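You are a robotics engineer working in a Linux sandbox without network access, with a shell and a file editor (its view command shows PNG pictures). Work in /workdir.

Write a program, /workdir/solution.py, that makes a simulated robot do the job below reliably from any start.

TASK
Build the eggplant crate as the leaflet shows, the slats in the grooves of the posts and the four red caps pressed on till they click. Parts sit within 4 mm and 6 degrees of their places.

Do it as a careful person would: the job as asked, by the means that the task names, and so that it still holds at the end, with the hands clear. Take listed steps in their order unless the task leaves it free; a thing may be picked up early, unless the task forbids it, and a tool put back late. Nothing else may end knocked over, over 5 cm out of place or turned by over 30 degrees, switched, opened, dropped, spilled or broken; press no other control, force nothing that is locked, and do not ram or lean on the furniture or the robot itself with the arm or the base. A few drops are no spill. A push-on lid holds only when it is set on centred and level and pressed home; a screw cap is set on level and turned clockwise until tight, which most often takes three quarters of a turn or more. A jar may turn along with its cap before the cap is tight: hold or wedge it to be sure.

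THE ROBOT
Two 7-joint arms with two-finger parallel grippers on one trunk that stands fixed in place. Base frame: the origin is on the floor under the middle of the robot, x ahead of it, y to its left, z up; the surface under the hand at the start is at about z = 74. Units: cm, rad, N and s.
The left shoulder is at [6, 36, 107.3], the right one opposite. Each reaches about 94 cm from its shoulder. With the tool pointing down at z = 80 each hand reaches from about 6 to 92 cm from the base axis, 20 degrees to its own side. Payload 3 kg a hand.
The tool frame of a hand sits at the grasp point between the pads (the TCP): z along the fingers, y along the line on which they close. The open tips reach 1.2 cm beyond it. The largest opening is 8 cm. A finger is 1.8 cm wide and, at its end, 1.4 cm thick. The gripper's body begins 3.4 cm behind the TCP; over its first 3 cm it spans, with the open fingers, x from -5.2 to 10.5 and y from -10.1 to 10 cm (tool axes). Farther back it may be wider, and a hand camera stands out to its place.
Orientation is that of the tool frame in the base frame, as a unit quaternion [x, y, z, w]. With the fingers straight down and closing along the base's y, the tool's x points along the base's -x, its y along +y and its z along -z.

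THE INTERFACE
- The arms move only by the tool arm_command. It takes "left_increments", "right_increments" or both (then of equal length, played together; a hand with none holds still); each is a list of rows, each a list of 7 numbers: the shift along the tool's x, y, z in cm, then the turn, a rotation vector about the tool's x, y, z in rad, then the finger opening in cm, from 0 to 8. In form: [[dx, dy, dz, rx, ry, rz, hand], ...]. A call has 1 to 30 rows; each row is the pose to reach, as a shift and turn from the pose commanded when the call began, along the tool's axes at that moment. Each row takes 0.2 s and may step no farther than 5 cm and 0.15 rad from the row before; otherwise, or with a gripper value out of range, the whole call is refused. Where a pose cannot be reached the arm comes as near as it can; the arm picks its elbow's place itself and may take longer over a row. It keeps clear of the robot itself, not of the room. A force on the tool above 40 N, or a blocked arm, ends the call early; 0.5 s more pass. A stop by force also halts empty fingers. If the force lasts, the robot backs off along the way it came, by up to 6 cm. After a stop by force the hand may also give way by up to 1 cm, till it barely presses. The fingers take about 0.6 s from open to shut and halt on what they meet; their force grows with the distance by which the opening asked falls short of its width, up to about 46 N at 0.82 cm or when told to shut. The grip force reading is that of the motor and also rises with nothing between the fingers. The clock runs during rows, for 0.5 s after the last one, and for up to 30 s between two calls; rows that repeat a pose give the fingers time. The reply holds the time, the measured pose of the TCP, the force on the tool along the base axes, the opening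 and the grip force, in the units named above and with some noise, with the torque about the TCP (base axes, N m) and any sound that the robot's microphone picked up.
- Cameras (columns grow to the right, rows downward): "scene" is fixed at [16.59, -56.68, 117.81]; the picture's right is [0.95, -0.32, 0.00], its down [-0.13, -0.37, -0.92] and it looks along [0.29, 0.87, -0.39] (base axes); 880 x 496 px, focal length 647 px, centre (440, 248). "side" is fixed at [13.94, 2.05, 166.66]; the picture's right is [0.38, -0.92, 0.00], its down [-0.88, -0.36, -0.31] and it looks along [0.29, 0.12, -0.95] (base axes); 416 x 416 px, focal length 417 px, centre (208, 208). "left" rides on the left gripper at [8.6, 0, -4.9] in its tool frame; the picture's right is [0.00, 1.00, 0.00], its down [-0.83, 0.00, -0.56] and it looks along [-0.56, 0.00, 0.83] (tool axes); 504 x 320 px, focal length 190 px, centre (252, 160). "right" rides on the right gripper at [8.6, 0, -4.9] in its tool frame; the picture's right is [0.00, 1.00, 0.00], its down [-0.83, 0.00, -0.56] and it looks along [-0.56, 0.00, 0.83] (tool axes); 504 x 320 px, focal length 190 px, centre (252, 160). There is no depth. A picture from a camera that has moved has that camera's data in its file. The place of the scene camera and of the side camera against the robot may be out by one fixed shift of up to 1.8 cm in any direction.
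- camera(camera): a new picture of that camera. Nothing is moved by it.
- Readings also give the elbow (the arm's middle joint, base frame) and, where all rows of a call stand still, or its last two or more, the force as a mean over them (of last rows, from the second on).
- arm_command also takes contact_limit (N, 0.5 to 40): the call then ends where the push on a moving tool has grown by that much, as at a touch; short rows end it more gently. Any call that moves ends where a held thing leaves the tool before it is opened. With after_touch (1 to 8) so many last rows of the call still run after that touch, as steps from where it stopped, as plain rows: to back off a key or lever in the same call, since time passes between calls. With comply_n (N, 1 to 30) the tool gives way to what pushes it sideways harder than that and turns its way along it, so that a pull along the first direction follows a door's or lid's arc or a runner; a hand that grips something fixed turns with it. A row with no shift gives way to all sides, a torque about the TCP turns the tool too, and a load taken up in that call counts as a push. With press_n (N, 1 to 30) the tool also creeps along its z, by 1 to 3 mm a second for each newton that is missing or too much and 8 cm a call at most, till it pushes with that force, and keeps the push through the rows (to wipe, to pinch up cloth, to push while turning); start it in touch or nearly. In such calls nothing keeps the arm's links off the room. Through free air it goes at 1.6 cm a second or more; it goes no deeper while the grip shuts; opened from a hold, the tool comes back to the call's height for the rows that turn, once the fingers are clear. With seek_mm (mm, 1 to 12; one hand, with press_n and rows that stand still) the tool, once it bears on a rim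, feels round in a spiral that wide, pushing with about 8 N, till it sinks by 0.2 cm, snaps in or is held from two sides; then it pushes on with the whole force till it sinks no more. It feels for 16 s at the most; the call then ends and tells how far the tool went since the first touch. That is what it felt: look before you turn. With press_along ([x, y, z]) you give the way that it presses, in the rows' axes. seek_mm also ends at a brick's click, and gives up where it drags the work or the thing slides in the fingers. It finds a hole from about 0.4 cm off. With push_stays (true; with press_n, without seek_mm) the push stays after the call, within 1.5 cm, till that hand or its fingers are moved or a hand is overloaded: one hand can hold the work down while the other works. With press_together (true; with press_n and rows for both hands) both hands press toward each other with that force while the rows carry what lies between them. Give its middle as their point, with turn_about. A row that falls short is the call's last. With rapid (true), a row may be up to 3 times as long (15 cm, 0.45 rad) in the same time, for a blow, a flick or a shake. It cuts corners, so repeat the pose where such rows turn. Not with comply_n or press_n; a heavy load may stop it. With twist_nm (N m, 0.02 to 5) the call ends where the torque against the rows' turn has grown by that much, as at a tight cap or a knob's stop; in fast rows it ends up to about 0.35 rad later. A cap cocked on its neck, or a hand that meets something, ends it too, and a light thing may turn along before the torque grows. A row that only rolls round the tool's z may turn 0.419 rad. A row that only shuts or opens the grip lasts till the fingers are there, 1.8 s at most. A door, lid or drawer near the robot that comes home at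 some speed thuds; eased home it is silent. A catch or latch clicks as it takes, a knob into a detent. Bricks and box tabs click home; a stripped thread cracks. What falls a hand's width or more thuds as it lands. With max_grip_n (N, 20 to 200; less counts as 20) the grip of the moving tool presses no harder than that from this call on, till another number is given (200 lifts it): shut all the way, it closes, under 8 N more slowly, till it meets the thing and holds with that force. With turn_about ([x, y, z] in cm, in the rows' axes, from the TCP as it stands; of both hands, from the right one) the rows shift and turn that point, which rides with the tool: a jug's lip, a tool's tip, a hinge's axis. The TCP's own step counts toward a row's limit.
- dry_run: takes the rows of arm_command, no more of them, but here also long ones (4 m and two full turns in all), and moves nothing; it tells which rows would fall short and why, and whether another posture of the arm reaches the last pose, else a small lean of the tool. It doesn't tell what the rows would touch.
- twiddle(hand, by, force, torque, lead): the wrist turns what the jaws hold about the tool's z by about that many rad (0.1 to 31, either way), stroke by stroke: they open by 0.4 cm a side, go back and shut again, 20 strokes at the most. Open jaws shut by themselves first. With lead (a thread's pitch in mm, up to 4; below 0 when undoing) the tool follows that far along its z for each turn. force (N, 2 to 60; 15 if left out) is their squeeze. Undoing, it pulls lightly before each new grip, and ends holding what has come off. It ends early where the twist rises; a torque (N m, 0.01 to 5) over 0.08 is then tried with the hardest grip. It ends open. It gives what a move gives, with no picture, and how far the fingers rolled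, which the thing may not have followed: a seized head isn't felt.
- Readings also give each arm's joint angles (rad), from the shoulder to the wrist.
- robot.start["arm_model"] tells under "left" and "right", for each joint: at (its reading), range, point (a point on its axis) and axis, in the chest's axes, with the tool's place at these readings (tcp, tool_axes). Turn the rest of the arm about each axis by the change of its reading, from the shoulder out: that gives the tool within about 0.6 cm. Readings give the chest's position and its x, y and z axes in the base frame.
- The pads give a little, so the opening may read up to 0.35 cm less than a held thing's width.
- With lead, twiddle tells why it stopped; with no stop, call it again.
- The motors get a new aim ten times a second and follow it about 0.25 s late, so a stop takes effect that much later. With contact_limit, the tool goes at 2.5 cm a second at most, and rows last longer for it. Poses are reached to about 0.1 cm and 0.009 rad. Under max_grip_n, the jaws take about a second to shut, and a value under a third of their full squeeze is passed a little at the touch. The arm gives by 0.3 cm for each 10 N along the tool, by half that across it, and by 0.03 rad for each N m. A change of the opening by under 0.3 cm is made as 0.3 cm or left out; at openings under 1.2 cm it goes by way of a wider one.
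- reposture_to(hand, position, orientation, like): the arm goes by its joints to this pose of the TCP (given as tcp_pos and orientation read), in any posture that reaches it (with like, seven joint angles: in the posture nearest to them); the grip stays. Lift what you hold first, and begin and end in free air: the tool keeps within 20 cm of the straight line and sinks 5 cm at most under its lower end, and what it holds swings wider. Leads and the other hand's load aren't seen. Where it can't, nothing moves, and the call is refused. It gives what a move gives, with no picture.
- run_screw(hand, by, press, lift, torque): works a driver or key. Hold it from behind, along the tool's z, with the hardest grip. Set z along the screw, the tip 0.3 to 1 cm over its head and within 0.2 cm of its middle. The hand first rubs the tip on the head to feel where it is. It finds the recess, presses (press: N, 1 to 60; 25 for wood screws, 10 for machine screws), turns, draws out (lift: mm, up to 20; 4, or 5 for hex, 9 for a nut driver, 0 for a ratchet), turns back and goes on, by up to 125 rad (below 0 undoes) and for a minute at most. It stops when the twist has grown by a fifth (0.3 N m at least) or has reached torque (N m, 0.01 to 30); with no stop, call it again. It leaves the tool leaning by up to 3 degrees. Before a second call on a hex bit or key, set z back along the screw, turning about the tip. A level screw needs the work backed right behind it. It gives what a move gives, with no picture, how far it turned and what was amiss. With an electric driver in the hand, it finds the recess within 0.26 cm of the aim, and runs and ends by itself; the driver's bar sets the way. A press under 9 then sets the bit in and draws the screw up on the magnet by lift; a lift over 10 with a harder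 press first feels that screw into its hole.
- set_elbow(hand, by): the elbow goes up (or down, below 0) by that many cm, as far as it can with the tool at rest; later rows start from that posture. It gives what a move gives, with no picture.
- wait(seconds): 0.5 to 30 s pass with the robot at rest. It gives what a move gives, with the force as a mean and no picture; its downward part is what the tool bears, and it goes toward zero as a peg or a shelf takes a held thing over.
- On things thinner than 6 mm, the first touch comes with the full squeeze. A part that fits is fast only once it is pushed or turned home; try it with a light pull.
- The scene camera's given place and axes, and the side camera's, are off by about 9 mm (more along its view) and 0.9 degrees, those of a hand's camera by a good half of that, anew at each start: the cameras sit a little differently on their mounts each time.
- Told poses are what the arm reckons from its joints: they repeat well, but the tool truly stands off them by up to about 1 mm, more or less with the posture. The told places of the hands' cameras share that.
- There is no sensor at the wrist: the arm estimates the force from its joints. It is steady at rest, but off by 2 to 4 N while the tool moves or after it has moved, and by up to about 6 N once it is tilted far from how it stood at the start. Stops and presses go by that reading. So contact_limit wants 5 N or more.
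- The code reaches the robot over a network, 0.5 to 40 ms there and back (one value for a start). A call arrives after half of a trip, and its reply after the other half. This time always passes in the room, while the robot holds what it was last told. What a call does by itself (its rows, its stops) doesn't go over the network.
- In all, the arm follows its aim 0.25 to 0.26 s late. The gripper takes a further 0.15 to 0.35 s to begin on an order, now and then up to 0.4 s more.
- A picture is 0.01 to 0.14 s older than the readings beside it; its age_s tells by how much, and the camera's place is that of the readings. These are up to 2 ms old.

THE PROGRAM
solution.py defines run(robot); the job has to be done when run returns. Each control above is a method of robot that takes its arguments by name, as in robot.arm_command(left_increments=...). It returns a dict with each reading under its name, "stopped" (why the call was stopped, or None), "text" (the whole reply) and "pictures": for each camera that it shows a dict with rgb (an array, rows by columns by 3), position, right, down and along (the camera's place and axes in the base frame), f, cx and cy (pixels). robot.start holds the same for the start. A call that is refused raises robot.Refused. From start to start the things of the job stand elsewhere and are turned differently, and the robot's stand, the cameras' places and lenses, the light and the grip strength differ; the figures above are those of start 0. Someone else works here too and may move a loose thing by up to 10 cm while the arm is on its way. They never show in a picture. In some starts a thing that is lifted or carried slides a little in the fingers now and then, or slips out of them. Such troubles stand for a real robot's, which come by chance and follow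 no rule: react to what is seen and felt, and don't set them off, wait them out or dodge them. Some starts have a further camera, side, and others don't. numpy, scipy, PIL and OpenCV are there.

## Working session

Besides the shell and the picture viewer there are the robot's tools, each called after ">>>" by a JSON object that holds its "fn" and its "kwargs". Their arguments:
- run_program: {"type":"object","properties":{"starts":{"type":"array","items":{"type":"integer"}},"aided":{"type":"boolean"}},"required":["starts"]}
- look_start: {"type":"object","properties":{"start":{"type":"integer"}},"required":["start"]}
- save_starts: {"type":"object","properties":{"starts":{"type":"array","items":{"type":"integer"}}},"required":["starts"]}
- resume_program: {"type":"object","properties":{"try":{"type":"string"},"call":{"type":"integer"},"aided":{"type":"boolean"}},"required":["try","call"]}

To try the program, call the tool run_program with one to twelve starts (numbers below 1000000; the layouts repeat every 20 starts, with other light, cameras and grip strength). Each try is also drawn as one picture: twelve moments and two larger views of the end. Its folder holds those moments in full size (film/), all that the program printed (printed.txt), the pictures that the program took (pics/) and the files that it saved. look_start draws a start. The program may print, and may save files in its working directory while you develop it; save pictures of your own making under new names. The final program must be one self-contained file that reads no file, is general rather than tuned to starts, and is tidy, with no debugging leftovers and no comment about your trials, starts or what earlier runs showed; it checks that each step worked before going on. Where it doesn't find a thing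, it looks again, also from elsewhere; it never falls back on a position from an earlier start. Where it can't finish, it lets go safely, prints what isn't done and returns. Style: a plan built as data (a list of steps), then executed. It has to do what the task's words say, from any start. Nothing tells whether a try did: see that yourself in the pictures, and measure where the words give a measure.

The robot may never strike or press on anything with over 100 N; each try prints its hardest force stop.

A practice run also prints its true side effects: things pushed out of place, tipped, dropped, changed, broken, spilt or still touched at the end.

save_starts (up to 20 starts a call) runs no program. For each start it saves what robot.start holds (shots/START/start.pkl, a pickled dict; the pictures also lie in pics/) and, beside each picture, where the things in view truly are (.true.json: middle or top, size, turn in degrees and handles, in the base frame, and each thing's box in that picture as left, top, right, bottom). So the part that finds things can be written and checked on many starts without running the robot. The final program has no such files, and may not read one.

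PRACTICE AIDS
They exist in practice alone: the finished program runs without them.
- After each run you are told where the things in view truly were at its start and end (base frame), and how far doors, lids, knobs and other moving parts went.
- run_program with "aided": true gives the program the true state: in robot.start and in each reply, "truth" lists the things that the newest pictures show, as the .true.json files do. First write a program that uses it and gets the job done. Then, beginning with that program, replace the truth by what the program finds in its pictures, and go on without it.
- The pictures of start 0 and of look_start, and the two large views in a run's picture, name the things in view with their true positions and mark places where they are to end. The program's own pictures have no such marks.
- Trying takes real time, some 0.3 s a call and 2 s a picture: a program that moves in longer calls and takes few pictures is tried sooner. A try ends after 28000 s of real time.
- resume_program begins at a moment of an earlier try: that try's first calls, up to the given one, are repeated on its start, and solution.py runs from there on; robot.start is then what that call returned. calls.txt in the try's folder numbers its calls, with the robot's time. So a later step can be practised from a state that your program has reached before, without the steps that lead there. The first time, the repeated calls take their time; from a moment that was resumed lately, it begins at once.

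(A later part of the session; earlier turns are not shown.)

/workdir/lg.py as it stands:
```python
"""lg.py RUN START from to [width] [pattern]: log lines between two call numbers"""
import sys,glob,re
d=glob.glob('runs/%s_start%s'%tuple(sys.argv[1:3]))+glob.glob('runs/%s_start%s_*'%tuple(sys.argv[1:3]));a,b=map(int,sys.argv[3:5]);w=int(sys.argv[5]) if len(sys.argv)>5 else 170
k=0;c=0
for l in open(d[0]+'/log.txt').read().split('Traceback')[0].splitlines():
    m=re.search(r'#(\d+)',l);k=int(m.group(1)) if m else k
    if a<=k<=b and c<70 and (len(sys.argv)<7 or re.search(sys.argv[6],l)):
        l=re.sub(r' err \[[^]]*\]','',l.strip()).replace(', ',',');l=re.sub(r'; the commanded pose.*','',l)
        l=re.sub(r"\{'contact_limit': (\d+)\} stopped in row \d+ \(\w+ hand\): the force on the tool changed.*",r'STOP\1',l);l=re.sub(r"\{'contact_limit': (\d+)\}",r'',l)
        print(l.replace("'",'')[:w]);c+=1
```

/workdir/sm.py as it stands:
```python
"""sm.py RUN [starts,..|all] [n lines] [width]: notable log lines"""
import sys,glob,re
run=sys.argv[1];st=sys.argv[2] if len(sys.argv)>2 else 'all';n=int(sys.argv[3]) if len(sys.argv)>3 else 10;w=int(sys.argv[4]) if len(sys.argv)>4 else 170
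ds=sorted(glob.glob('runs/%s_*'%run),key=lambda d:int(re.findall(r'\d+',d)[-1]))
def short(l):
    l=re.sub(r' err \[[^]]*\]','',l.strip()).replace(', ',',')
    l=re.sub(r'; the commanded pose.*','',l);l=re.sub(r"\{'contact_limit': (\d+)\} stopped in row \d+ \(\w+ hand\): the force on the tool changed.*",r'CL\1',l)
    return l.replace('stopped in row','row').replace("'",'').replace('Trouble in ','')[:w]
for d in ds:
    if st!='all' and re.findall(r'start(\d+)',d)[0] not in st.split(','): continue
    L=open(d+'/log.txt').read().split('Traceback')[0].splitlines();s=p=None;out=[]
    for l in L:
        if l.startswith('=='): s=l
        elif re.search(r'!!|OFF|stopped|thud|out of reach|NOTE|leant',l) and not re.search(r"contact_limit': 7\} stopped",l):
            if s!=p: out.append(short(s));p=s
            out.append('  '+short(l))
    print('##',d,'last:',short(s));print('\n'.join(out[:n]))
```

>>> {"fn": "run_program", "kwargs": {"starts": [129,133,136,137,138,139,140,141,142,143,144,145], "aided": true}}

```text
start 129: the program ran to its end; ended at 1789 s after 1547 calls; force stops 0; side effects: none; picture: runs/033_start129/film.png
truly, at the start (base frame, cm): crate floor middle [69.6, 24.8, 75.6], turned -97.0 degrees; corner post middle [52.1, 33.5, 80.1], turned -90.0 degrees; corner post middle [52.2, 28.1, 80.1], turned 0.0 degrees; corner post middle [52.2, 22.7, 80.1], turned -90.0 degrees; corner post middle [52.2, 17.3, 80.1], turned -180.0 degrees; long slat middle [60.0, 55.5, 77.0], turned 7.0 degrees; short slat middle [56.7, 9.7, 77.0], turned 0.0 degrees; long slat middle [60.4, 52.1, 77.0], turned 7.0 degrees; short slat middle [56.7, 6.3, 77.0], turned 0.0 degrees; long slat middle [60.8, 48.8, 77.0], turned 7.0 degrees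; short slat middle [56.7, 2.9, 77.0], turned 0.0 degrees; long slat middle [61.2, 45.4, 77.0], turned 7.0 degrees; short slat middle [56.7, -0.5, 77.0], turned 0.0 degrees; divider middle [56.7, -3.9, 78.9], turned 0.0 degrees; corner cap middle [44.6, 46.5, 74.8], turned 55.0 degrees; corner cap middle [45.1, 32.4, 75.2], turned 38.0 degrees
truly, at the end (base frame, cm): crate floor middle [69.8, 24.8, 75.6], turned -98.0 degrees; corner post middle [74.7, 14.5, 80.0], turned 82.0 degrees; corner post middle [62.4, 16.2, 80.0], turned -8.0 degrees; corner post middle [65.1, 35.0, 80.0], turned -98.0 degrees; corner post middle [77.3, 33.4, 80.0], turned 172.0 degrees; long slat middle [76.1, 23.9, 82.4], turned -98.0 degrees; short slat middle [71.3, 34.2, 78.0], turned -8.0 degrees; long slat middle [63.8, 25.7, 78.0], turned -98.0 degrees; short slat middle [68.6, 15.4, 78.0], turned -8.0 degrees; long slat middle [76.1, 24.0, 78.0], turned -98.0 degrees; short slat middle [71.2, 34.2, 82.4], turned 172.0 degrees; long slat middle [63.8, 25.7, 82.4], turned -98.0 degrees; short slat middle [68.6, 15.4, 82.4], turned -8.0 degrees; divider middle [70.0, 24.7, 79.9], turned -8.0 degrees; corner cap middle [77.3, 33.4, 85.6], turned 82.0 degrees; corner cap middle [62.4, 16.2, 85.6], turned 82.0 degrees
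Mishap: the long rack cannot be made out
Mishap: the post slipped out of the fingers
Mishap: the post slipped out of the fingers
Mishap: the divider is not where it was
time 2655

start 133: the program ran to its end; ended at 1983 s after 1661 calls; force stops 0; side effects: none; picture: runs/033_start133/film.png
truly, at the start (base frame, cm): crate floor middle [65.4, 25.3, 75.6], turned -91.0 degrees; corner post middle [52.5, 35.2, 80.1], turned -94.0 degrees; corner post middle [52.1, 29.8, 80.1], turned -4.0 degrees; corner post middle [51.7, 24.4, 80.1], turned -94.0 degrees; corner post middle [51.3, 19.0, 80.1], turned 176.0 degrees; long slat middle [59.5, 51.8, 77.0], turned 0.0 degrees; short slat middle [55.0, 6.8, 77.0], turned 3.0 degrees; long slat middle [59.5, 48.4, 77.0], turned 0.0 degrees; short slat middle [55.1, 3.4, 77.0], turned 3.0 degrees; long slat middle [59.5, 45.0, 77.0], turned 0.0 degrees; short slat middle [55.3, 0.0, 77.0], turned 3.0 degrees; long slat middle [59.5, 41.6, 77.0], turned 0.0 degrees; short slat middle [55.5, -3.4, 77.0], turned 3.0 degrees; divider middle [55.7, -6.8, 78.9], turned 3.0 degrees; corner cap middle [56.3, 57.9, 74.8], turned -57.0 degrees; corner cap middle [50.3, 12.2, 74.8], turned 102.0 degrees
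truly, at the end (base frame, cm): crate floor middle [65.7, 25.2, 75.6], turned -91.0 degrees; corner post middle [59.7, 34.8, 80.0], turned -91.0 degrees; corner post middle [59.4, 15.8, 80.0], turned -2.0 degrees; corner post middle [72.1, 34.6, 80.0], turned 179.0 degrees; corner post middle [71.8, 15.6, 80.0], turned 89.0 degrees; long slat middle [71.9, 25.1, 78.0], turned -91.0 degrees; short slat middle [65.6, 15.7, 78.0], turned -1.0 degrees; long slat middle [59.6, 25.4, 78.0], turned -91.0 degrees; short slat middle [66.0, 34.8, 78.0], turned -1.0 degrees; long slat middle [71.9, 25.1, 82.4], turned -91.0 degrees; short slat middle [66.0, 34.7, 82.4], turned -1.0 degrees; long slat middle [59.6, 25.4, 82.4], turned -91.0 degrees; short slat middle [65.6, 15.7, 82.4], turned -1.0 degrees; divider middle [65.8, 25.2, 79.9], turned -1.0 degrees; corner cap middle [59.7, 34.8, 85.6], turned 0.0 degrees; corner cap middle [72.1, 34.6, 85.6], turned 88.0 degrees
Mishap: the long slat slipped out of the fingers
Mishap: the long slat is jammed
Mishap: the short slat slipped out of the fingers
time 2875

start 136: the program ran to its end; ended at 2349 s after 1254 calls; force stops 0; side effects: none; picture: runs/033_start136/film.png
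truly, at the start (base frame, cm): crate floor middle [63.3, 18.9, 75.6], turned -89.0 degrees; corner post middle [51.5, 28.8, 80.1], turned -90.0 degrees; corner post middle [51.5, 23.4, 80.1], turned 0.0 degrees; corner post middle [51.5, 18.0, 80.1], turned -90.0 degrees; corner post middle [51.5, 12.6, 80.1], turned -180.0 degrees; long slat middle [64.5, 50.6, 77.0], turned 16.0 degrees; short slat middle [57.6, 1.2, 77.0], turned 34.0 degrees; long slat middle [65.5, 47.4, 77.0], turned 16.0 degrees; short slat middle [59.5, -1.6, 77.0], turned 34.0 degrees; long slat middle [66.4, 44.1, 77.0], turned 16.0 degrees; short slat middle [61.3, -4.4, 77.0], turned 34.0 degrees; long slat middle [67.4, 40.8, 77.0], turned 16.0 degrees; short slat middle [63.2, -7.3, 77.0], turned 34.0 degrees; divider middle [65.1, -10.1, 78.9], turned 34.0 degrees; corner cap middle [50.2, 46.6, 74.8], turned 43.0 degrees; corner cap middle [45.1, 6.9, 74.8], turned 51.0 degrees
truly, at the end (base frame, cm): crate floor middle [63.3, 18.9, 75.6], turned -89.0 degrees; corner post middle [57.0, 28.3, 80.0], turned -88.0 degrees; corner post middle [57.3, 9.3, 80.0], turned 2.0 degrees; corner post middle [69.4, 28.6, 80.0], turned -179.0 degrees; corner post middle [69.8, 9.5, 80.0], turned 91.0 degrees; long slat middle [57.1, 18.7, 82.4], turned -89.0 degrees; short slat middle [63.6, 9.5, 78.0], turned 1.0 degrees; long slat middle [69.6, 19.0, 82.4], turned -89.0 degrees; short slat middle [53.2, -8.7, 77.0], turned 51.0 degrees; long slat middle [57.2, 18.8, 78.0], turned -89.0 degrees; short slat middle [56.1, -10.1, 77.0], turned 51.0 degrees; long slat middle [69.6, 19.1, 78.0], turned -89.0 degrees; short slat middle [63.2, 28.4, 78.0], turned 1.0 degrees; divider middle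 [58.3, -18.0, 78.9], turned 51.0 degrees; corner cap middle [50.2, 46.6, 74.8], turned 43.0 degrees; corner cap middle [45.1, 6.9, 74.8], turned 51.0 degrees
Mishap: the short slat is not where it was
Mishap: the short slat is jammed
Mishap: the fingers met something beside the short slat
Mishap: the long slat slipped out of the fingers
Mishap: no short slat can be brought to its place
Mishap: no short slat can be brought to its place
Mishap: no short slat can be brought to its place
Mishap: no short slat can be brought to its place
Mishap: no short slat can be brought to its place
Mishap: no short slat can be brought to its place
Mishap: no short slat can be brought to its place
Mishap: no short slat can be brought to its place
Mishap: no short slat can be brought to its place
Mishap: no short slat can be brought to its place
Not done: short slat, short slat, divider, cap, cap, cap, cap
time 2628

start 137: the program ran to its end; ended at 1147 s after 587 calls; force stops 0; side effects: none; picture: runs/033_start137/film.png
truly, at the start (base frame, cm): crate floor middle [58.9, 15.5, 75.6], turned -92.0 degrees; corner post middle [46.5, 23.8, 80.1], turned -90.0 degrees; corner post middle [46.5, 18.4, 80.1], turned 0.0 degrees; corner post middle [46.5, 13.0, 80.1], turned -90.0 degrees; corner post middle [46.5, 7.6, 80.1], turned -180.0 degrees; long slat middle [55.8, 44.3, 77.0], turned 3.0 degrees; short slat middle [58.7, -0.8, 77.0], turned -10.0 degrees; long slat middle [55.9, 40.9, 77.0], turned 3.0 degrees; short slat middle [58.1, -4.2, 77.0], turned -10.0 degrees; long slat middle [56.1, 37.5, 77.0], turned 3.0 degrees; short slat middle [57.5, -7.5, 77.0], turned -10.0 degrees; long slat middle [56.2, 34.1, 77.0], turned 3.0 degrees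; short slat middle [56.9, -10.8, 77.0], turned -10.0 degrees; divider middle [56.3, -14.2, 78.9], turned -10.0 degrees; corner cap middle [38.7, 31.5, 74.8], turned 159.0 degrees; corner cap middle [39.5, 43.1, 74.8], turned 138.0 degrees
truly, at the end (base frame, cm): crate floor middle [59.0, 15.3, 75.6], turned -92.0 degrees; corner post middle [53.1, 24.9, 80.0], turned -92.0 degrees; corner post middle [52.5, 5.9, 80.0], turned -2.0 degrees; corner post middle [65.5, 24.5, 80.0], turned 178.0 degrees; corner post middle [64.9, 5.5, 80.0], turned 88.0 degrees; long slat middle [52.8, 15.5, 82.4], turned -92.0 degrees; short slat middle [58.7, 5.7, 78.0], turned -2.0 degrees; long slat middle [65.2, 15.0, 78.0], turned -92.0 degrees; short slat middle [59.4, 24.7, 78.0], turned -2.0 degrees; long slat middle [65.2, 15.0, 82.4], turned -92.0 degrees; short slat middle [58.7, 5.7, 82.4], turned -2.0 degrees; long slat middle [52.8, 15.5, 78.0], turned -92.0 degrees; short slat middle [59.4, 24.7, 82.4], turned -2.0 degrees; divider middle [59.0, 15.2, 79.9], turned -2.0 degrees; corner cap middle [65.5, 24.5, 85.6], turned 179.0 degrees; corner cap middle [53.1, 24.9, 85.6], turned 178.0 degrees
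Mishap: the post slipped out of the fingers
Mishap: the cap is not where it was
time 1668

start 138: the program ran to its end; ended at 968 s after 483 calls; force stops 0; side effects: none; picture: runs/033_start138/film.png
truly, at the start (base frame, cm): crate floor middle [66.0, 19.2, 75.6], turned -93.0 degrees; corner post middle [52.6, 29.1, 80.1], turned -96.0 degrees; corner post middle [52.0, 23.7, 80.1], turned -6.0 degrees; corner post middle [51.5, 18.3, 80.1], turned -96.0 degrees; corner post middle [51.0, 13.0, 80.1], turned 174.0 degrees; long slat middle [60.2, 50.7, 77.0], turned -6.0 degrees; short slat middle [50.5, 1.7, 77.0], turned 27.0 degrees; long slat middle [59.8, 47.4, 77.0], turned -6.0 degrees; short slat middle [52.1, -1.3, 77.0], turned 27.0 degrees; long slat middle [59.5, 44.0, 77.0], turned -6.0 degrees; short slat middle [53.6, -4.3, 77.0], turned 27.0 degrees; long slat middle [59.1, 40.6, 77.0], turned -6.0 degrees; short slat middle [55.1, -7.4, 77.0], turned 27.0 degrees; divider middle [56.6, -10.4, 78.9], turned 27.0 degrees; corner cap middle [46.2, 31.2, 75.2], turned -60.0 degrees; corner cap middle [44.7, 22.6, 75.2], turned -28.0 degrees
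truly, at the end (base frame, cm): crate floor middle [66.1, 19.2, 75.6], turned -93.0 degrees; corner post middle [71.8, 9.3, 80.0], turned 86.0 degrees; corner post middle [59.4, 10.1, 80.0], turned -3.0 degrees; corner post middle [60.5, 29.1, 80.0], turned -93.0 degrees; corner post middle [72.9, 28.3, 80.0], turned 177.0 degrees; long slat middle [72.3, 18.8, 82.4], turned -93.0 degrees; short slat middle [66.6, 28.7, 78.0], turned -3.0 degrees; long slat middle [59.9, 19.6, 78.0], turned -93.0 degrees; short slat middle [65.6, 9.7, 78.0], turned -4.0 degrees; long slat middle [72.3, 18.8, 78.0], turned -93.0 degrees; short slat middle [66.6, 28.7, 82.4], turned -4.0 degrees; long slat middle [60.0, 19.6, 82.4], turned -93.0 degrees; short slat middle [65.6, 9.7, 82.4], turned -4.0 degrees; divider middle [66.0, 19.2, 79.9], turned -3.0 degrees; corner cap middle [72.9, 28.3, 85.6], turned -94.0 degrees; corner cap middle [59.4, 10.1, 85.6], turned -2.0 degrees
Mishap: the cap slipped out of the fingers
time 1478

start 139: the program ran to its end; ended at 2053 s after 2375 calls; force stops 0; side effects: none; picture: runs/033_start139/film.png
truly, at the start (base frame, cm): crate floor middle [59.5, 15.0, 75.6], turned -88.0 degrees; corner post middle [46.5, 23.8, 80.1], turned -90.0 degrees; corner post middle [46.5, 18.4, 80.1], turned 0.0 degrees; corner post middle [46.5, 13.0, 80.1], turned -90.0 degrees; corner post middle [46.5, 7.6, 80.1], turned -180.0 degrees; long slat middle [53.2, 41.9, 77.0], turned -5.0 degrees; short slat middle [54.0, -4.8, 77.0], turned 0.0 degrees; long slat middle [52.9, 38.5, 77.0], turned -5.0 degrees; short slat middle [53.9, -8.2, 77.0], turned 0.0 degrees; long slat middle [52.6, 35.1, 77.0], turned -5.0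 degrees; short slat middle [53.9, -11.6, 77.0], turned 0.0 degrees; long slat middle [52.3, 31.7, 77.0], turned -5.0 degrees; short slat middle [53.9, -15.0, 77.0], turned 0.0 degrees; divider middle [53.9, -18.4, 78.9], turned 0.0 degrees; corner cap middle [39.3, 28.8, 74.8], turned 166.0 degrees; corner cap middle [42.1, -4.7, 74.8], turned 127.0 degrees
truly, at the end (base frame, cm): crate floor middle [59.8, 14.8, 75.6], turned -88.0 degrees; corner post middle [53.3, 24.1, 80.0], turned -87.0 degrees; corner post middle [54.0, 5.1, 80.0], turned 2.0 degrees; corner post middle [65.7, 24.6, 80.0], turned -178.0 degrees; corner post middle [66.4, 5.6, 80.0], turned 91.0 degrees; long slat middle [53.7, 14.6, 78.0], turned -88.0 degrees; short slat middle [60.3, 5.4, 78.0], turned 2.0 degrees; long slat middle [66.1, 15.2, 78.0], turned -88.0 degrees; short slat middle [59.5, 24.3, 78.0], turned -178.0 degrees; long slat middle [66.0, 15.1, 82.4], turned -88.0 degrees; short slat middle [60.2, 5.3, 82.4], turned 3.0 degrees; long slat middle [53.7, 14.6, 82.4], turned -88.0 degrees; short slat middle [59.6, 24.4, 82.4], turned 2.0 degrees; divider middle [59.9, 14.8, 79.9], turned 2.0 degrees; corner cap middle [54.0, 5.1, 85.6], turned -178.0 degrees; corner cap middle [66.4, 5.6, 85.6], turned 91.0 degrees
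Mishap: the short slat slipped out of the fingers
Mishap: the short slat slipped out of the fingers
Mishap: the short slat is jammed
time 3335

start 140: the program ran to its end; ended at 997 s after 518 calls; force stops 0; side effects: none; picture: runs/033_start140/film.png
truly, at the start (base frame, cm): crate floor middle [54.3, 16.8, 75.6], turned -86.0 degrees; corner post middle [36.4, 22.7, 80.1], turned -92.0 degrees; corner post middle [36.2, 17.3, 80.1], turned -2.0 degrees; corner post middle [36.1, 11.9, 80.1], turned -92.0 degrees; corner post middle [35.9, 6.5, 80.1], turned 178.0 degrees; long slat middle [45.6, 43.6, 77.0], turned -13.0 degrees; short slat middle [39.7, -1.2, 77.0], turned -5.0 degrees; long slat middle [44.8, 40.3, 77.0], turned -13.0 degrees; short slat middle [39.4, -4.6, 77.0], turned -5.0 degrees; long slat middle [44.0, 36.9, 77.0], turned -13.0 degrees; short slat middle [39.1, -7.9, 77.0], turned -5.0 degrees; long slat middle [43.2, 33.6, 77.0], turned -13.0 degrees; short slat middle [38.8, -11.3, 77.0], turned -5.0 degrees; divider middle [38.5, -14.7, 78.9], turned -5.0 degrees; corner cap middle [29.8, 19.1, 75.2], turned -141.0 degrees; corner cap middle [29.7, 34.9, 74.8], turned -82.0 degrees
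truly, at the end (base frame, cm): crate floor middle [54.4, 16.6, 75.6], turned -86.0 degrees; corner post middle [47.7, 25.7, 80.0], turned -86.0 degrees; corner post middle [48.9, 6.7, 80.0], turned 4.0 degrees; corner post middle [60.0, 26.5, 80.0], turned -176.0 degrees; corner post middle [61.3, 7.5, 80.0], turned 94.0 degrees; long slat middle [48.3, 16.2, 82.4], turned -86.0 degrees; short slat middle [55.2, 7.1, 78.0], turned 3.0 degrees; long slat middle [60.6, 16.9, 82.4], turned -87.0 degrees; short slat middle [53.8, 26.1, 78.0], turned 4.0 degrees; long slat middle [48.3, 16.1, 78.0], turned -86.0 degrees; short slat middle [55.1, 7.1, 82.4], turned 3.0 degrees; long slat middle [60.6, 16.9, 78.0], turned -86.0 degrees; short slat middle [53.9, 26.1, 82.4], turned 4.0 degrees; divider middle [54.5, 16.6, 79.9], turned 4.0 degrees; corner cap middle [48.9, 6.7, 85.6], turned -177.0 degrees; corner cap middle [61.3, 7.5, 85.6], turned -86.0 degrees
Mishap: the cap slipped out of the fingers
Mishap: the cap is not where it was
time 1532

start 141: the program ran to its end; ended at 2562 s after 1880 calls; force stops 0; side effects: none; picture: runs/033_start141/film.png
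truly, at the start (base frame, cm): crate floor middle [51.1, 14.4, 75.6], turned -89.0 degrees; corner post middle [38.2, 23.8, 80.1], turned -96.0 degrees; corner post middle [37.6, 18.4, 80.1], turned -6.0 degrees; corner post middle [37.1, 13.0, 80.1], turned -96.0 degrees; corner post middle [36.5, 7.6, 80.1], turned 174.0 degrees; long slat middle [47.9, 45.3, 77.0], turned 11.0 degrees; short slat middle [46.8, -1.6, 77.0], turned -4.0 degrees; long slat middle [48.5, 41.9, 77.0], turned 11.0 degrees; short slat middle [46.5, -5.0, 77.0], turned -4.0 degrees; long slat middle [49.2, 38.6, 77.0], turned 11.0 degrees; short slat middle [46.3, -8.4, 77.0], turned -4.0 degrees; long slat middle [49.8, 35.2, 77.0], turned 11.0 degrees; short slat middle [46.0, -11.8, 77.0], turned -4.0 degrees; divider middle [45.8, -15.1, 78.9], turned -4.0 degrees; corner cap middle [33.8, 32.8, 74.8], turned 101.0 degrees; corner cap middle [29.5, 19.9, 75.2], turned -40.0 degrees
truly, at the end (base frame, cm): crate floor middle [51.1, 14.4, 75.6], turned -89.0 degrees; corner post middle [44.7, 23.8, 80.0], turned -89.0 degrees; corner post middle [45.2, 4.8, 80.0], turned 1.0 degrees; corner post middle [57.1, 24.1, 80.0], turned -179.0 degrees; corner post middle [57.6, 5.1, 80.0], turned 91.0 degrees; long slat middle [44.9, 14.3, 82.4], turned -88.0 degrees; short slat middle [51.4, 5.0, 78.0], turned 1.0 degrees; long slat middle [57.3, 14.6, 82.4], turned -89.0 degrees; short slat middle [50.9, 23.9, 78.0], turned 1.0 degrees; long slat middle [44.9, 14.4, 78.0], turned -89.0 degrees; short slat middle [50.9, 24.0, 82.4], turned -179.0 degrees; long slat middle [57.4, 14.6, 78.0], turned 91.0 degrees; short slat middle [51.4, 5.0, 82.4], turned -179.0 degrees; divider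 middle [46.4, -3.4, 75.7], turned 69.0 degrees; corner cap middle [33.8, 32.8, 74.8], turned 101.0 degrees; corner cap middle [29.5, 19.9, 75.2], turned -40.0 degrees
Mishap: the long slat slipped out of the fingers
Mishap: the short slat slipped out of the fingers
Mishap: the divider slipped out of the fingers
Mishap: no divider can be brought to its place
Mishap: no divider can be brought to its place
Mishap: no divider can be brought to its place
Mishap: no divider can be brought to its place
Mishap: no divider can be brought to its place
Mishap: no divider can be brought to its place
Mishap: no divider can be brought to its place
Mishap: the left hand stopped on its way
Mishap: no divider can be brought to its place
Not done: divider, cap, cap, cap, cap
time 2917

start 142: the program ran to its end; ended at 1667 s after 918 calls; force stops 0; side effects: none; picture: runs/033_start142/film.png
truly, at the start (base frame, cm): crate floor middle [56.0, 22.1, 75.6], turned -88.0 degrees; corner post middle [41.9, 29.2, 80.1], turned -91.0 degrees; corner post middle [41.8, 23.8, 80.1], turned -1.0 degrees; corner post middle [41.7, 18.4, 80.1], turned -91.0 degrees; corner post middle [41.7, 13.0, 80.1], turned 179.0 degrees; long slat middle [53.7, 50.9, 77.0], turned -4.0 degrees; short slat middle [49.1, 6.7, 77.0], turned 4.0 degrees; long slat middle [53.5, 47.5, 77.0], turned -4.0 degrees; short slat middle [49.3, 3.3, 77.0], turned 4.0 degrees; long slat middle [53.3, 44.1, 77.0], turned -4.0 degrees; short slat middle [49.6, -0.1, 77.0], turned 4.0 degrees; long slat middle [53.1, 40.7, 77.0], turned -4.0 degrees; short slat middle [49.8, -3.5, 77.0], turned 4.0 degrees; divider middle [50.0, -6.9, 78.9], turned 4.0 degrees; corner cap middle [34.3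, 7.7, 74.8], turned -97.0 degrees; corner cap middle [36.2, 2.4, 74.8], turned 95.0 degrees
truly, at the end (base frame, cm): crate floor middle [56.0, 21.9, 75.6], turned -88.0 degrees; corner post middle [49.6, 31.2, 80.0], turned -88.0 degrees; corner post middle [62.5, 12.6, 80.0], turned 92.0 degrees; corner post middle [50.1, 12.2, 80.0], turned 1.0 degrees; corner post middle [61.9, 31.6, 80.0], turned -178.0 degrees; long slat middle [49.8, 21.7, 82.4], turned -88.0 degrees; short slat middle [56.3, 12.4, 78.0], turned 2.0 degrees; long slat middle [62.2, 22.0, 82.4], turned -88.0 degrees; short slat middle [55.8, 31.4, 78.0], turned 2.0 degrees; long slat middle [49.8, 21.7, 78.0], turned -89.0 degrees; short slat middle [55.7, 31.4, 82.4], turned 2.0 degrees; long slat middle [62.2, 22.0, 78.0], turned -88.0 degrees; short slat middle [56.3, 12.3, 82.4], turned 1.0 degrees; divider middle [56.0, 21.9, 79.9], turned 2.0 degrees; corner cap middle [61.9, 31.6, 85.6], turned -88.0 degrees; corner cap middle [50.1, 12.2, 85.6], turned 92.0 degrees
Mishap: the short slat slipped out of the fingers
Mishap: the short slat is jammed
Mishap: the short slat is jammed
Mishap: the short slat slipped out of the fingers
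time 2124

start 143: the program ran to its end; ended at 1473 s after 780 calls; force stops 0; side effects: none; picture: runs/033_start143/film.png
truly, at the start (base frame, cm): crate floor middle [58.2, 21.5, 75.6], turned -87.0 degrees; corner post middle [42.0, 29.8, 80.1], turned -79.0 degrees; corner post middle [43.0, 24.5, 80.1], turned 11.0 degrees; corner post middle [44.0, 19.2, 80.1], turned -79.0 degrees; corner post middle [44.9, 13.9, 80.1], turned -169.0 degrees; long slat middle [49.4, 50.7, 77.0], turned 23.0 degrees; short slat middle [49.4, 4.4, 77.0], turned 9.0 degrees; long slat middle [50.7, 47.6, 77.0], turned 23.0 degrees; short slat middle [50.0, 1.1, 77.0], turned 9.0 degrees; long slat middle [52.1, 44.5, 77.0], turned 23.0 degrees; short slat middle [50.5, -2.3, 77.0], turned 9.0 degrees; long slat middle [53.4, 41.4, 77.0], turned 23.0 degrees; short slat middle [51.1, -5.7, 77.0], turned 9.0 degrees; divider middle [51.6, -9.0, 78.9], turned 9.0 degrees; corner cap middle [36.3, 39.9, 74.8], turned 145.0 degrees; corner cap middle [39.1, -2.5, 74.8], turned -55.0 degrees
truly, at the end (base frame, cm): crate floor middle [58.4, 21.6, 75.6], turned -87.0 degrees; corner post middle [65.1, 12.4, 80.0], turned 92.0 degrees; corner post middle [52.7, 11.9, 80.0], turned 2.0 degrees; corner post middle [51.7, 30.8, 80.0], turned -87.0 degrees; corner post middle [64.2, 31.4, 80.0], turned -177.0 degrees; long slat middle [64.6, 22.0, 82.4], turned -87.0 degrees; short slat middle [58.0, 31.2, 78.0], turned 3.0 degrees; long slat middle [52.2, 21.4, 82.4], turned -87.0 degrees; short slat middle [58.9, 12.2, 78.0], turned 2.0 degrees; long slat middle [52.2, 21.4, 78.0], turned -87.0 degrees; short slat middle [58.0, 31.2, 82.4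], turned 3.0 degrees; long slat middle [64.6, 22.0, 78.0], turned -87.0 degrees; short slat middle [58.9, 12.2, 82.4], turned 2.0 degrees; divider middle [58.3, 21.7, 79.9], turned 3.0 degrees; corner cap middle [65.1, 12.4, 85.6], turned -178.0 degrees; corner cap middle [64.2, 31.4, 85.6], turned -88.0 degrees
Mishap: the post slipped out of the fingers
Mishap: the left hand stopped on its way
Mishap: the short slat slipped out of the fingers
time 1922

start 144: the program ran to its end; ended at 1242 s after 636 calls; force stops 0; side effects: none; picture: runs/033_start144/film.png
truly, at the start (base frame, cm): crate floor middle [51.0, 14.3, 75.6], turned -92.0 degrees; corner post middle [36.9, 22.4, 80.1], turned -88.0 degrees; corner post middle [37.1, 17.0, 80.1], turned 2.0 degrees; corner post middle [37.2, 11.6, 80.1], turned -88.0 degrees; corner post middle [37.4, 6.2, 80.1], turned -178.0 degrees; long slat middle [53.8, 41.7, 77.0], turned -16.0 degrees; short slat middle [54.2, -4.8, 77.0], turned -6.0 degrees; long slat middle [52.8, 38.5, 77.0], turned -16.0 degrees; short slat middle [53.8, -8.2, 77.0], turned -6.0 degrees; long slat middle [51.9, 35.2, 77.0], turned -16.0 degrees; short slat middle [53.5, -11.6, 77.0], turned -6.0 degrees; long slat middle [50.9, 31.9, 77.0], turned -16.0 degrees; short slat middle [53.1, -14.9, 77.0], turned -6.0 degrees; divider middle [52.7, -18.3, 78.9], turned -6.0 degrees; corner cap middle [36.4, 43.7, 74.8], turned 88.0 degrees; corner cap middle [37.1, 36.9, 74.8], turned -112.0 degrees
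truly, at the end (base frame, cm): crate floor middle [51.2, 14.4, 75.6], turned -92.0 degrees; corner post middle [45.3, 24.1, 80.0], turned -92.0 degrees; corner post middle [44.7, 5.1, 80.0], turned -2.0 degrees; corner post middle [57.1, 4.7, 80.0], turned 88.0 degrees; corner post middle [57.7, 23.7, 80.0], turned 178.0 degrees; long slat middle [45.0, 14.7, 82.4], turned -92.0 degrees; short slat middle [51.6, 23.9, 78.0], turned -2.0 degrees; long slat middle [57.4, 14.3, 82.4], turned -92.0 degrees; short slat middle [50.9, 5.0, 78.0], turned -2.0 degrees; long slat middle [57.4, 14.3, 78.0], turned -92.0 degrees; short slat middle [51.6, 24.0, 82.4], turned -2.0 degrees; long slat middle [45.0, 14.7, 78.0], turned -92.0 degrees; short slat middle [50.9, 4.9, 82.4], turned -2.0 degrees; divider middle [51.2, 14.5, 79.9], turned -2.0 degrees; corner cap middle [57.1, 4.7, 85.6], turned 88.0 degrees; corner cap middle [44.7, 5.1, 85.6], turned -92.0 degrees
Mishap: the post slipped out of the fingers
Mishap: the long slat slipped out of the fingers
time 1786

start 145: the program ran to its end; ended at 1389 s after 800 calls; force stops 0; side effects: none; picture: runs/033_start145/film.png
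truly, at the start (base frame, cm): crate floor middle [53.1, 20.0, 75.6], turned -88.0 degrees; corner post middle [40.2, 28.4, 80.1], turned -90.0 degrees; corner post middle [40.2, 23.0, 80.1], turned 0.0 degrees; corner post middle [40.3, 17.6, 80.1], turned -90.0 degrees; corner post middle [40.3, 12.2, 80.1], turned -180.0 degrees; long slat middle [51.1, 50.0, 77.0], turned 8.0 degrees; short slat middle [54.3, 4.7, 77.0], turned 1.0 degrees; long slat middle [51.6, 46.6, 77.0], turned 8.0 degrees; short slat middle [54.4, 1.3, 77.0], turned 1.0 degrees; long slat middle [52.0, 43.2, 77.0], turned 8.0 degrees; short slat middle [54.4, -2.1, 77.0], turned 1.0 degrees; long slat middle [52.5, 39.9, 77.0], turned 8.0 degrees; short slat middle [54.5, -5.5, 77.0], turned 1.0 degrees; divider middle [54.5, -8.9, 78.9], turned 1.0 degrees; corner cap middle [32.7, 22.6, 75.2], turned 94.0 degrees; corner cap middle [38.2, 48.7, 74.8], turned -164.0 degrees
truly, at the end (base frame, cm): crate floor middle [53.3, 19.8, 75.6], turned -89.0 degrees; corner post middle [46.9, 29.1, 80.0], turned -88.0 degrees; corner post middle [59.8, 10.4, 80.0], turned 91.0 degrees; corner post middle [47.3, 10.1, 80.0], turned 1.0 degrees; corner post middle [59.3, 29.5, 80.0], turned -178.0 degrees; long slat middle [47.2, 19.6, 82.4], turned -89.0 degrees; short slat middle [53.6, 10.2, 78.0], turned 1.0 degrees; long slat middle [59.6, 19.9, 82.4], turned -89.0 degrees; short slat middle [53.2, 29.3, 78.0], turned 1.0 degrees; long slat middle [47.2, 19.6, 78.0], turned -89.0 degrees; short slat middle [53.2, 29.3, 82.4], turned -179.0 degrees; long slat middle [59.6, 20.0, 78.0], turned -89.0 degrees; short slat middle [53.6, 10.3, 82.4], turned -179.0 degrees; divider middle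 [53.4, 19.8, 79.9], turned 1.0 degrees; corner cap middle [59.3, 29.5, 85.6], turned 92.0 degrees; corner cap middle [46.9, 29.1, 85.6], turned -178.0 degrees
Mishap: the post slipped out of the fingers
Mishap: the long slat slipped out of the fingers
Mishap: the left hand has no free way
Mishap: the left hand has no free way
time 1815
```

```bash
cd /workdir && python sm.py 033 136 34 210 2>&1 | head -40; python lg.py 033 129 28 32 150 'best long' | head; grep -n "divider" runs/033_start141/log.txt | grep -v "best\|fit #" | cut -c1-190 | head -14
```

```text
## runs/033_start136 last: == clear_hands #1249 t 2620
== fit_part (post,-1,1) #60 t 501
  #82 l (57.27 9.22 84.23|-88.8 4.6 0.3) w 2.39 F [-0.88,0.14,2.97] ey 29 CL9
== fit_part (short slat,-1,0) #175 t 720
  #191 l (61.56 9.46 79.27|1.1 4.9 0.5) w 0.63 F [-0.98,-0.47,2.46] ey 27 CL9
== fit_part (short slat,1,0) #195 t 764
  !! fit_part the short slat is not where it was
== take_stock #199 t 770
  NOTE stock: missing [] astray [(short slat,[59.4,-1.3,77.0],169),(short slat,[61.3,-4.2,77.0],169)]
== fit_part (short slat,1,0) #253 t 915
  NOTE   choose 13.8 right hand w0.7  shallow short slat (61.03 -3.83 79.17|33.3 0.1 169.0) at [65,-2,80,-139,0,0] put [46,11,101,-90,1,-30] open 2.9 5.0s
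  truth #260 OFF short slat [59.1,-3.0,77.0] d[-0.3,-1.7,-0.0] tilt 11; LOAD d[-0.13,0.06,0.07] tilt 1/178.8; OFF divider [65.7,-10.4,78.9] d[0.5,-0.3,0.0] tilt 0
  !! fit_part the short slat is jammed
== take_stock #263 t 940
  truth #267 OFF short slat [63.8,-7.5,77.0] d[0.5,-0.2,0.0] tilt 0
  NOTE stock: missing [] astray [(short slat,[59.1,-2.9,77.0],169),(divider,[65.7,-10.4,78.8],0)]
== fit_part (short slat,1,0) #333 t 1199
  NOTE   choose 3.4 rack w0.7   divider (65.75 -10.39 74.73|-138.2 -0.1 0.3) at [64,-12,82,-138,7,-7] put [65,-11,82,-138,7,-8] open 2.0 1.4s
== take_stock #352 t 1234
  NOTE stock: missing [] astray [(short slat,[59.2,-3.1,77.0],169)]
  NOTE choose: none [(short slat,(59.48 -3.38 79.13|-138.0 -0.0 168.7))]
== take_stock #398 t 1297
  truth #402 OFF short slat [59.9,-6.6,77.0] d[-1.8,-1.6,0.0] tilt 0; OFF short slat [62.1,-9.1,77.0] d[-1.8,-1.5,0.0] tilt 0; OFF divider [64.5,-11.5,78.9] d[-1.6,-1.4,0.0] tilt 0
  NOTE stock: missing [] astray [(short slat,[57.2,-4.8,77.0],169)]
  NOTE choose: none [(short slat,(57.50 -5.12 79.16|-134.8 0.1 169.1))]
== take_stock #444 t 1379
  truth #448 OFF short slat [58.1,-8.3,77.0] d[-1.8,-1.8,0.0] tilt 0; OFF short slat [60.5,-10.7,77.0] d[-1.7,-1.7,0.0] tilt 0; OFF divider [63.1,-12.9,78.9] d[-1.4,-1.5,0.0] tilt 0
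  NOTE stock: missing [] astray [(short slat,[55.3,-6.7,77.0],169)]
  NOTE choose: none [(short slat,(55.67 -7.01 79.13|-131.0 -0.1 168.7))]
== slide divider  #482 t 1475
  NOTE choose: none [(short slat,(55.67 -7.01 79.13|-131.0 -0.1 168.7))]
== take_stock #495 t 1526
  truth #499 OFF short slat [60.8,-5.4,77.0] d[2.5,-1.8,0.0] tilt 0; OFF short slat [63.0,-7.9,77.0] d[2.4,2.7,0.0] tilt 0; OFF divider [62.0,-13.5,78.9] d[1.9,2.8,0.1] tilt 0
  NOTE stock: missing [] astray [(short slat,[58.1,-3.6,77.0],169)]
  NOTE choose: none [(short slat,(58.42 -3.89 79.14|-135.9 -0.1 169.2))]
best long rack (59.91 57.09 73.98|6.8 -0.0 -0.0) d [-0.58 4.92 -0.02|-0.0 -0.0 0.8] 0.50
best long rack (59.85 57.18 73.98|6.8 -0.0 0.0) d [-0.04 0.10 0.00|0.0 -0.0 0.0] 0.55
best long rack (59.86 57.19 73.98|6.8 -0.0 -0.0) d [0.00 0.01 0.00|-0.0 0.0 -0.0] 0.56
best long slat (59.27 62.22 74.78|6.3 0.0 -0.0) d [0.02 -0.03 -0.00|-0.0 0.0 -0.5] 0.32
best long slat (59.73 58.91 74.79|7.0 0.3 -0.1) d [0.08 0.02 0.00|-0.1 0.3 0.2] 0.31
best long slat (60.07 55.51 74.78|6.8 -0.0 0.3) d [0.02 0.01 0.00|0.3 -0.0 -0.0] 0.96
best long slat (60.44 52.18 74.80|6.9 0.0 0.7) d [-0.01 0.06 0.02|0.7 0.0 0.1] 0.91
380:== shift_divider  ('long slat', 1, 0)  #305 t 1073
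601:     truth #542 LOAD d[0.05, 0.07, -0.09] tilt 0/179.6; OFF short slat [46.5, -5.6, 77.0] d[-0.1, -0.6, 0.0] tilt 0; OFF short slat [46.3, -9.0, 77.0] d[-0.0, -0.6, 0.0] tilt 0; OFF shor
744:== shift_divider  ('short slat', 1, 0)  #993 t 1861
748:== slide divider  #993 t 1863
822:== shift_divider  ('long slat', 1, 1)  #1078 t 2002
861:== shift_divider  ('short slat', -1, 1)  #1111 t 2068
864:== slide divider  #1111 t 2068
949:== fit_part ('divider',) #1295 t 2308
950:   choose 0.1 ('divider',) w0.7   divider (49.26 -16.68 74.72|-12.9 0.3 0.4) at [49, -17, 82, -13, 2, 5] put [51, 14, 83, 1, 0, 5] open 2.4 0.0s
958:!! Trouble in fit_part the divider slipped out of the fingers
963:     truth #1308 OFF divider [46.4, -3.4, 75.7] d[-3.4, 2.8, -12.1] tilt 79
1004:   NOTE stock: missing [] astray [('cap', [29.5, 19.9, 75.1], 12), ('divider', [46.4, -3.4, 75.8], 79)]
1005:== fit_part ('divider',) #1365 t 2385
1006:   NOTE choose: none [('divider', '(50.15 -4.87 74.98|-110.9 -1.2 78.7)')]
```

```bash
cd /workdir && ls && wc -l parts/*.py && ls runs | tail -15
```

```text
base_exp.py
build.py
core.py
cov1.txt
dev.py
e21.py
e22.py
e23.py
e24.py
e25.py
e26.py
ed.py
exp1.py
exp2.py
fix3.pkl
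hooks.py
l0.txt
l1.txt
lg.py
lg.sh
log.txt
mksnap.py
mont.py
o0.txt
o1.txt
old_job.py
parts
parts_020
parts_022
parts_028
parts_033
pics
plan_view.py
replay.py
runs
shots
slips.py
sm.py
smoke.py
solution.py
src
start0
t1.py
t10.py
t11.py
t12.py
t13.py
t14.py
t15.py
t16.py
t17.py
t18.py
t19.py
t2.py
t20.py
t21.py
t22.py
t23.py
t3.py
t30.py
t31.py
t32.py
t33.py
t34.py
t35.py
t36.py
t37.py
t38.py
t39.py
t39b.py
t4.py
t40.py
t41.py
t42.py
t43.py
t44.py
t45.py
t46.py
t47.py
t48.py
t49.py
t5.py
t50.py
t51.py
t52.py
t53.py
t54.py
t55.py
t56.py
t57.py
t58.py
t59.py
t6.py
t60.py
t61.py
t62.py
t63.py
t64.py
t65.py
t66.py
t67.py
t68.py
t69.py
t7.py
t70.py
t71.py
t72.py
t73.py
t74.py
t75.py
t76.py
t77.py
t78.py
t79.py
t8.py
t80.py
t81.py
t82.py
t83.py
t84.py
t85.py
t9.py
v
   154 parts/a_geometry.py
   142 parts/b_kit.py
   343 parts/c_vision.py
   123 parts/d_search.py
   418 parts/e_arm.py
   248 parts/f_plan.py
   855 parts/g_job.py
  2283 total
030_start128
031_start128
032_start131
033_start129
033_start133
033_start136
033_start137
033_start138
033_start139
033_start140
033_start141
033_start142
033_start143
033_start144
033_start145
```

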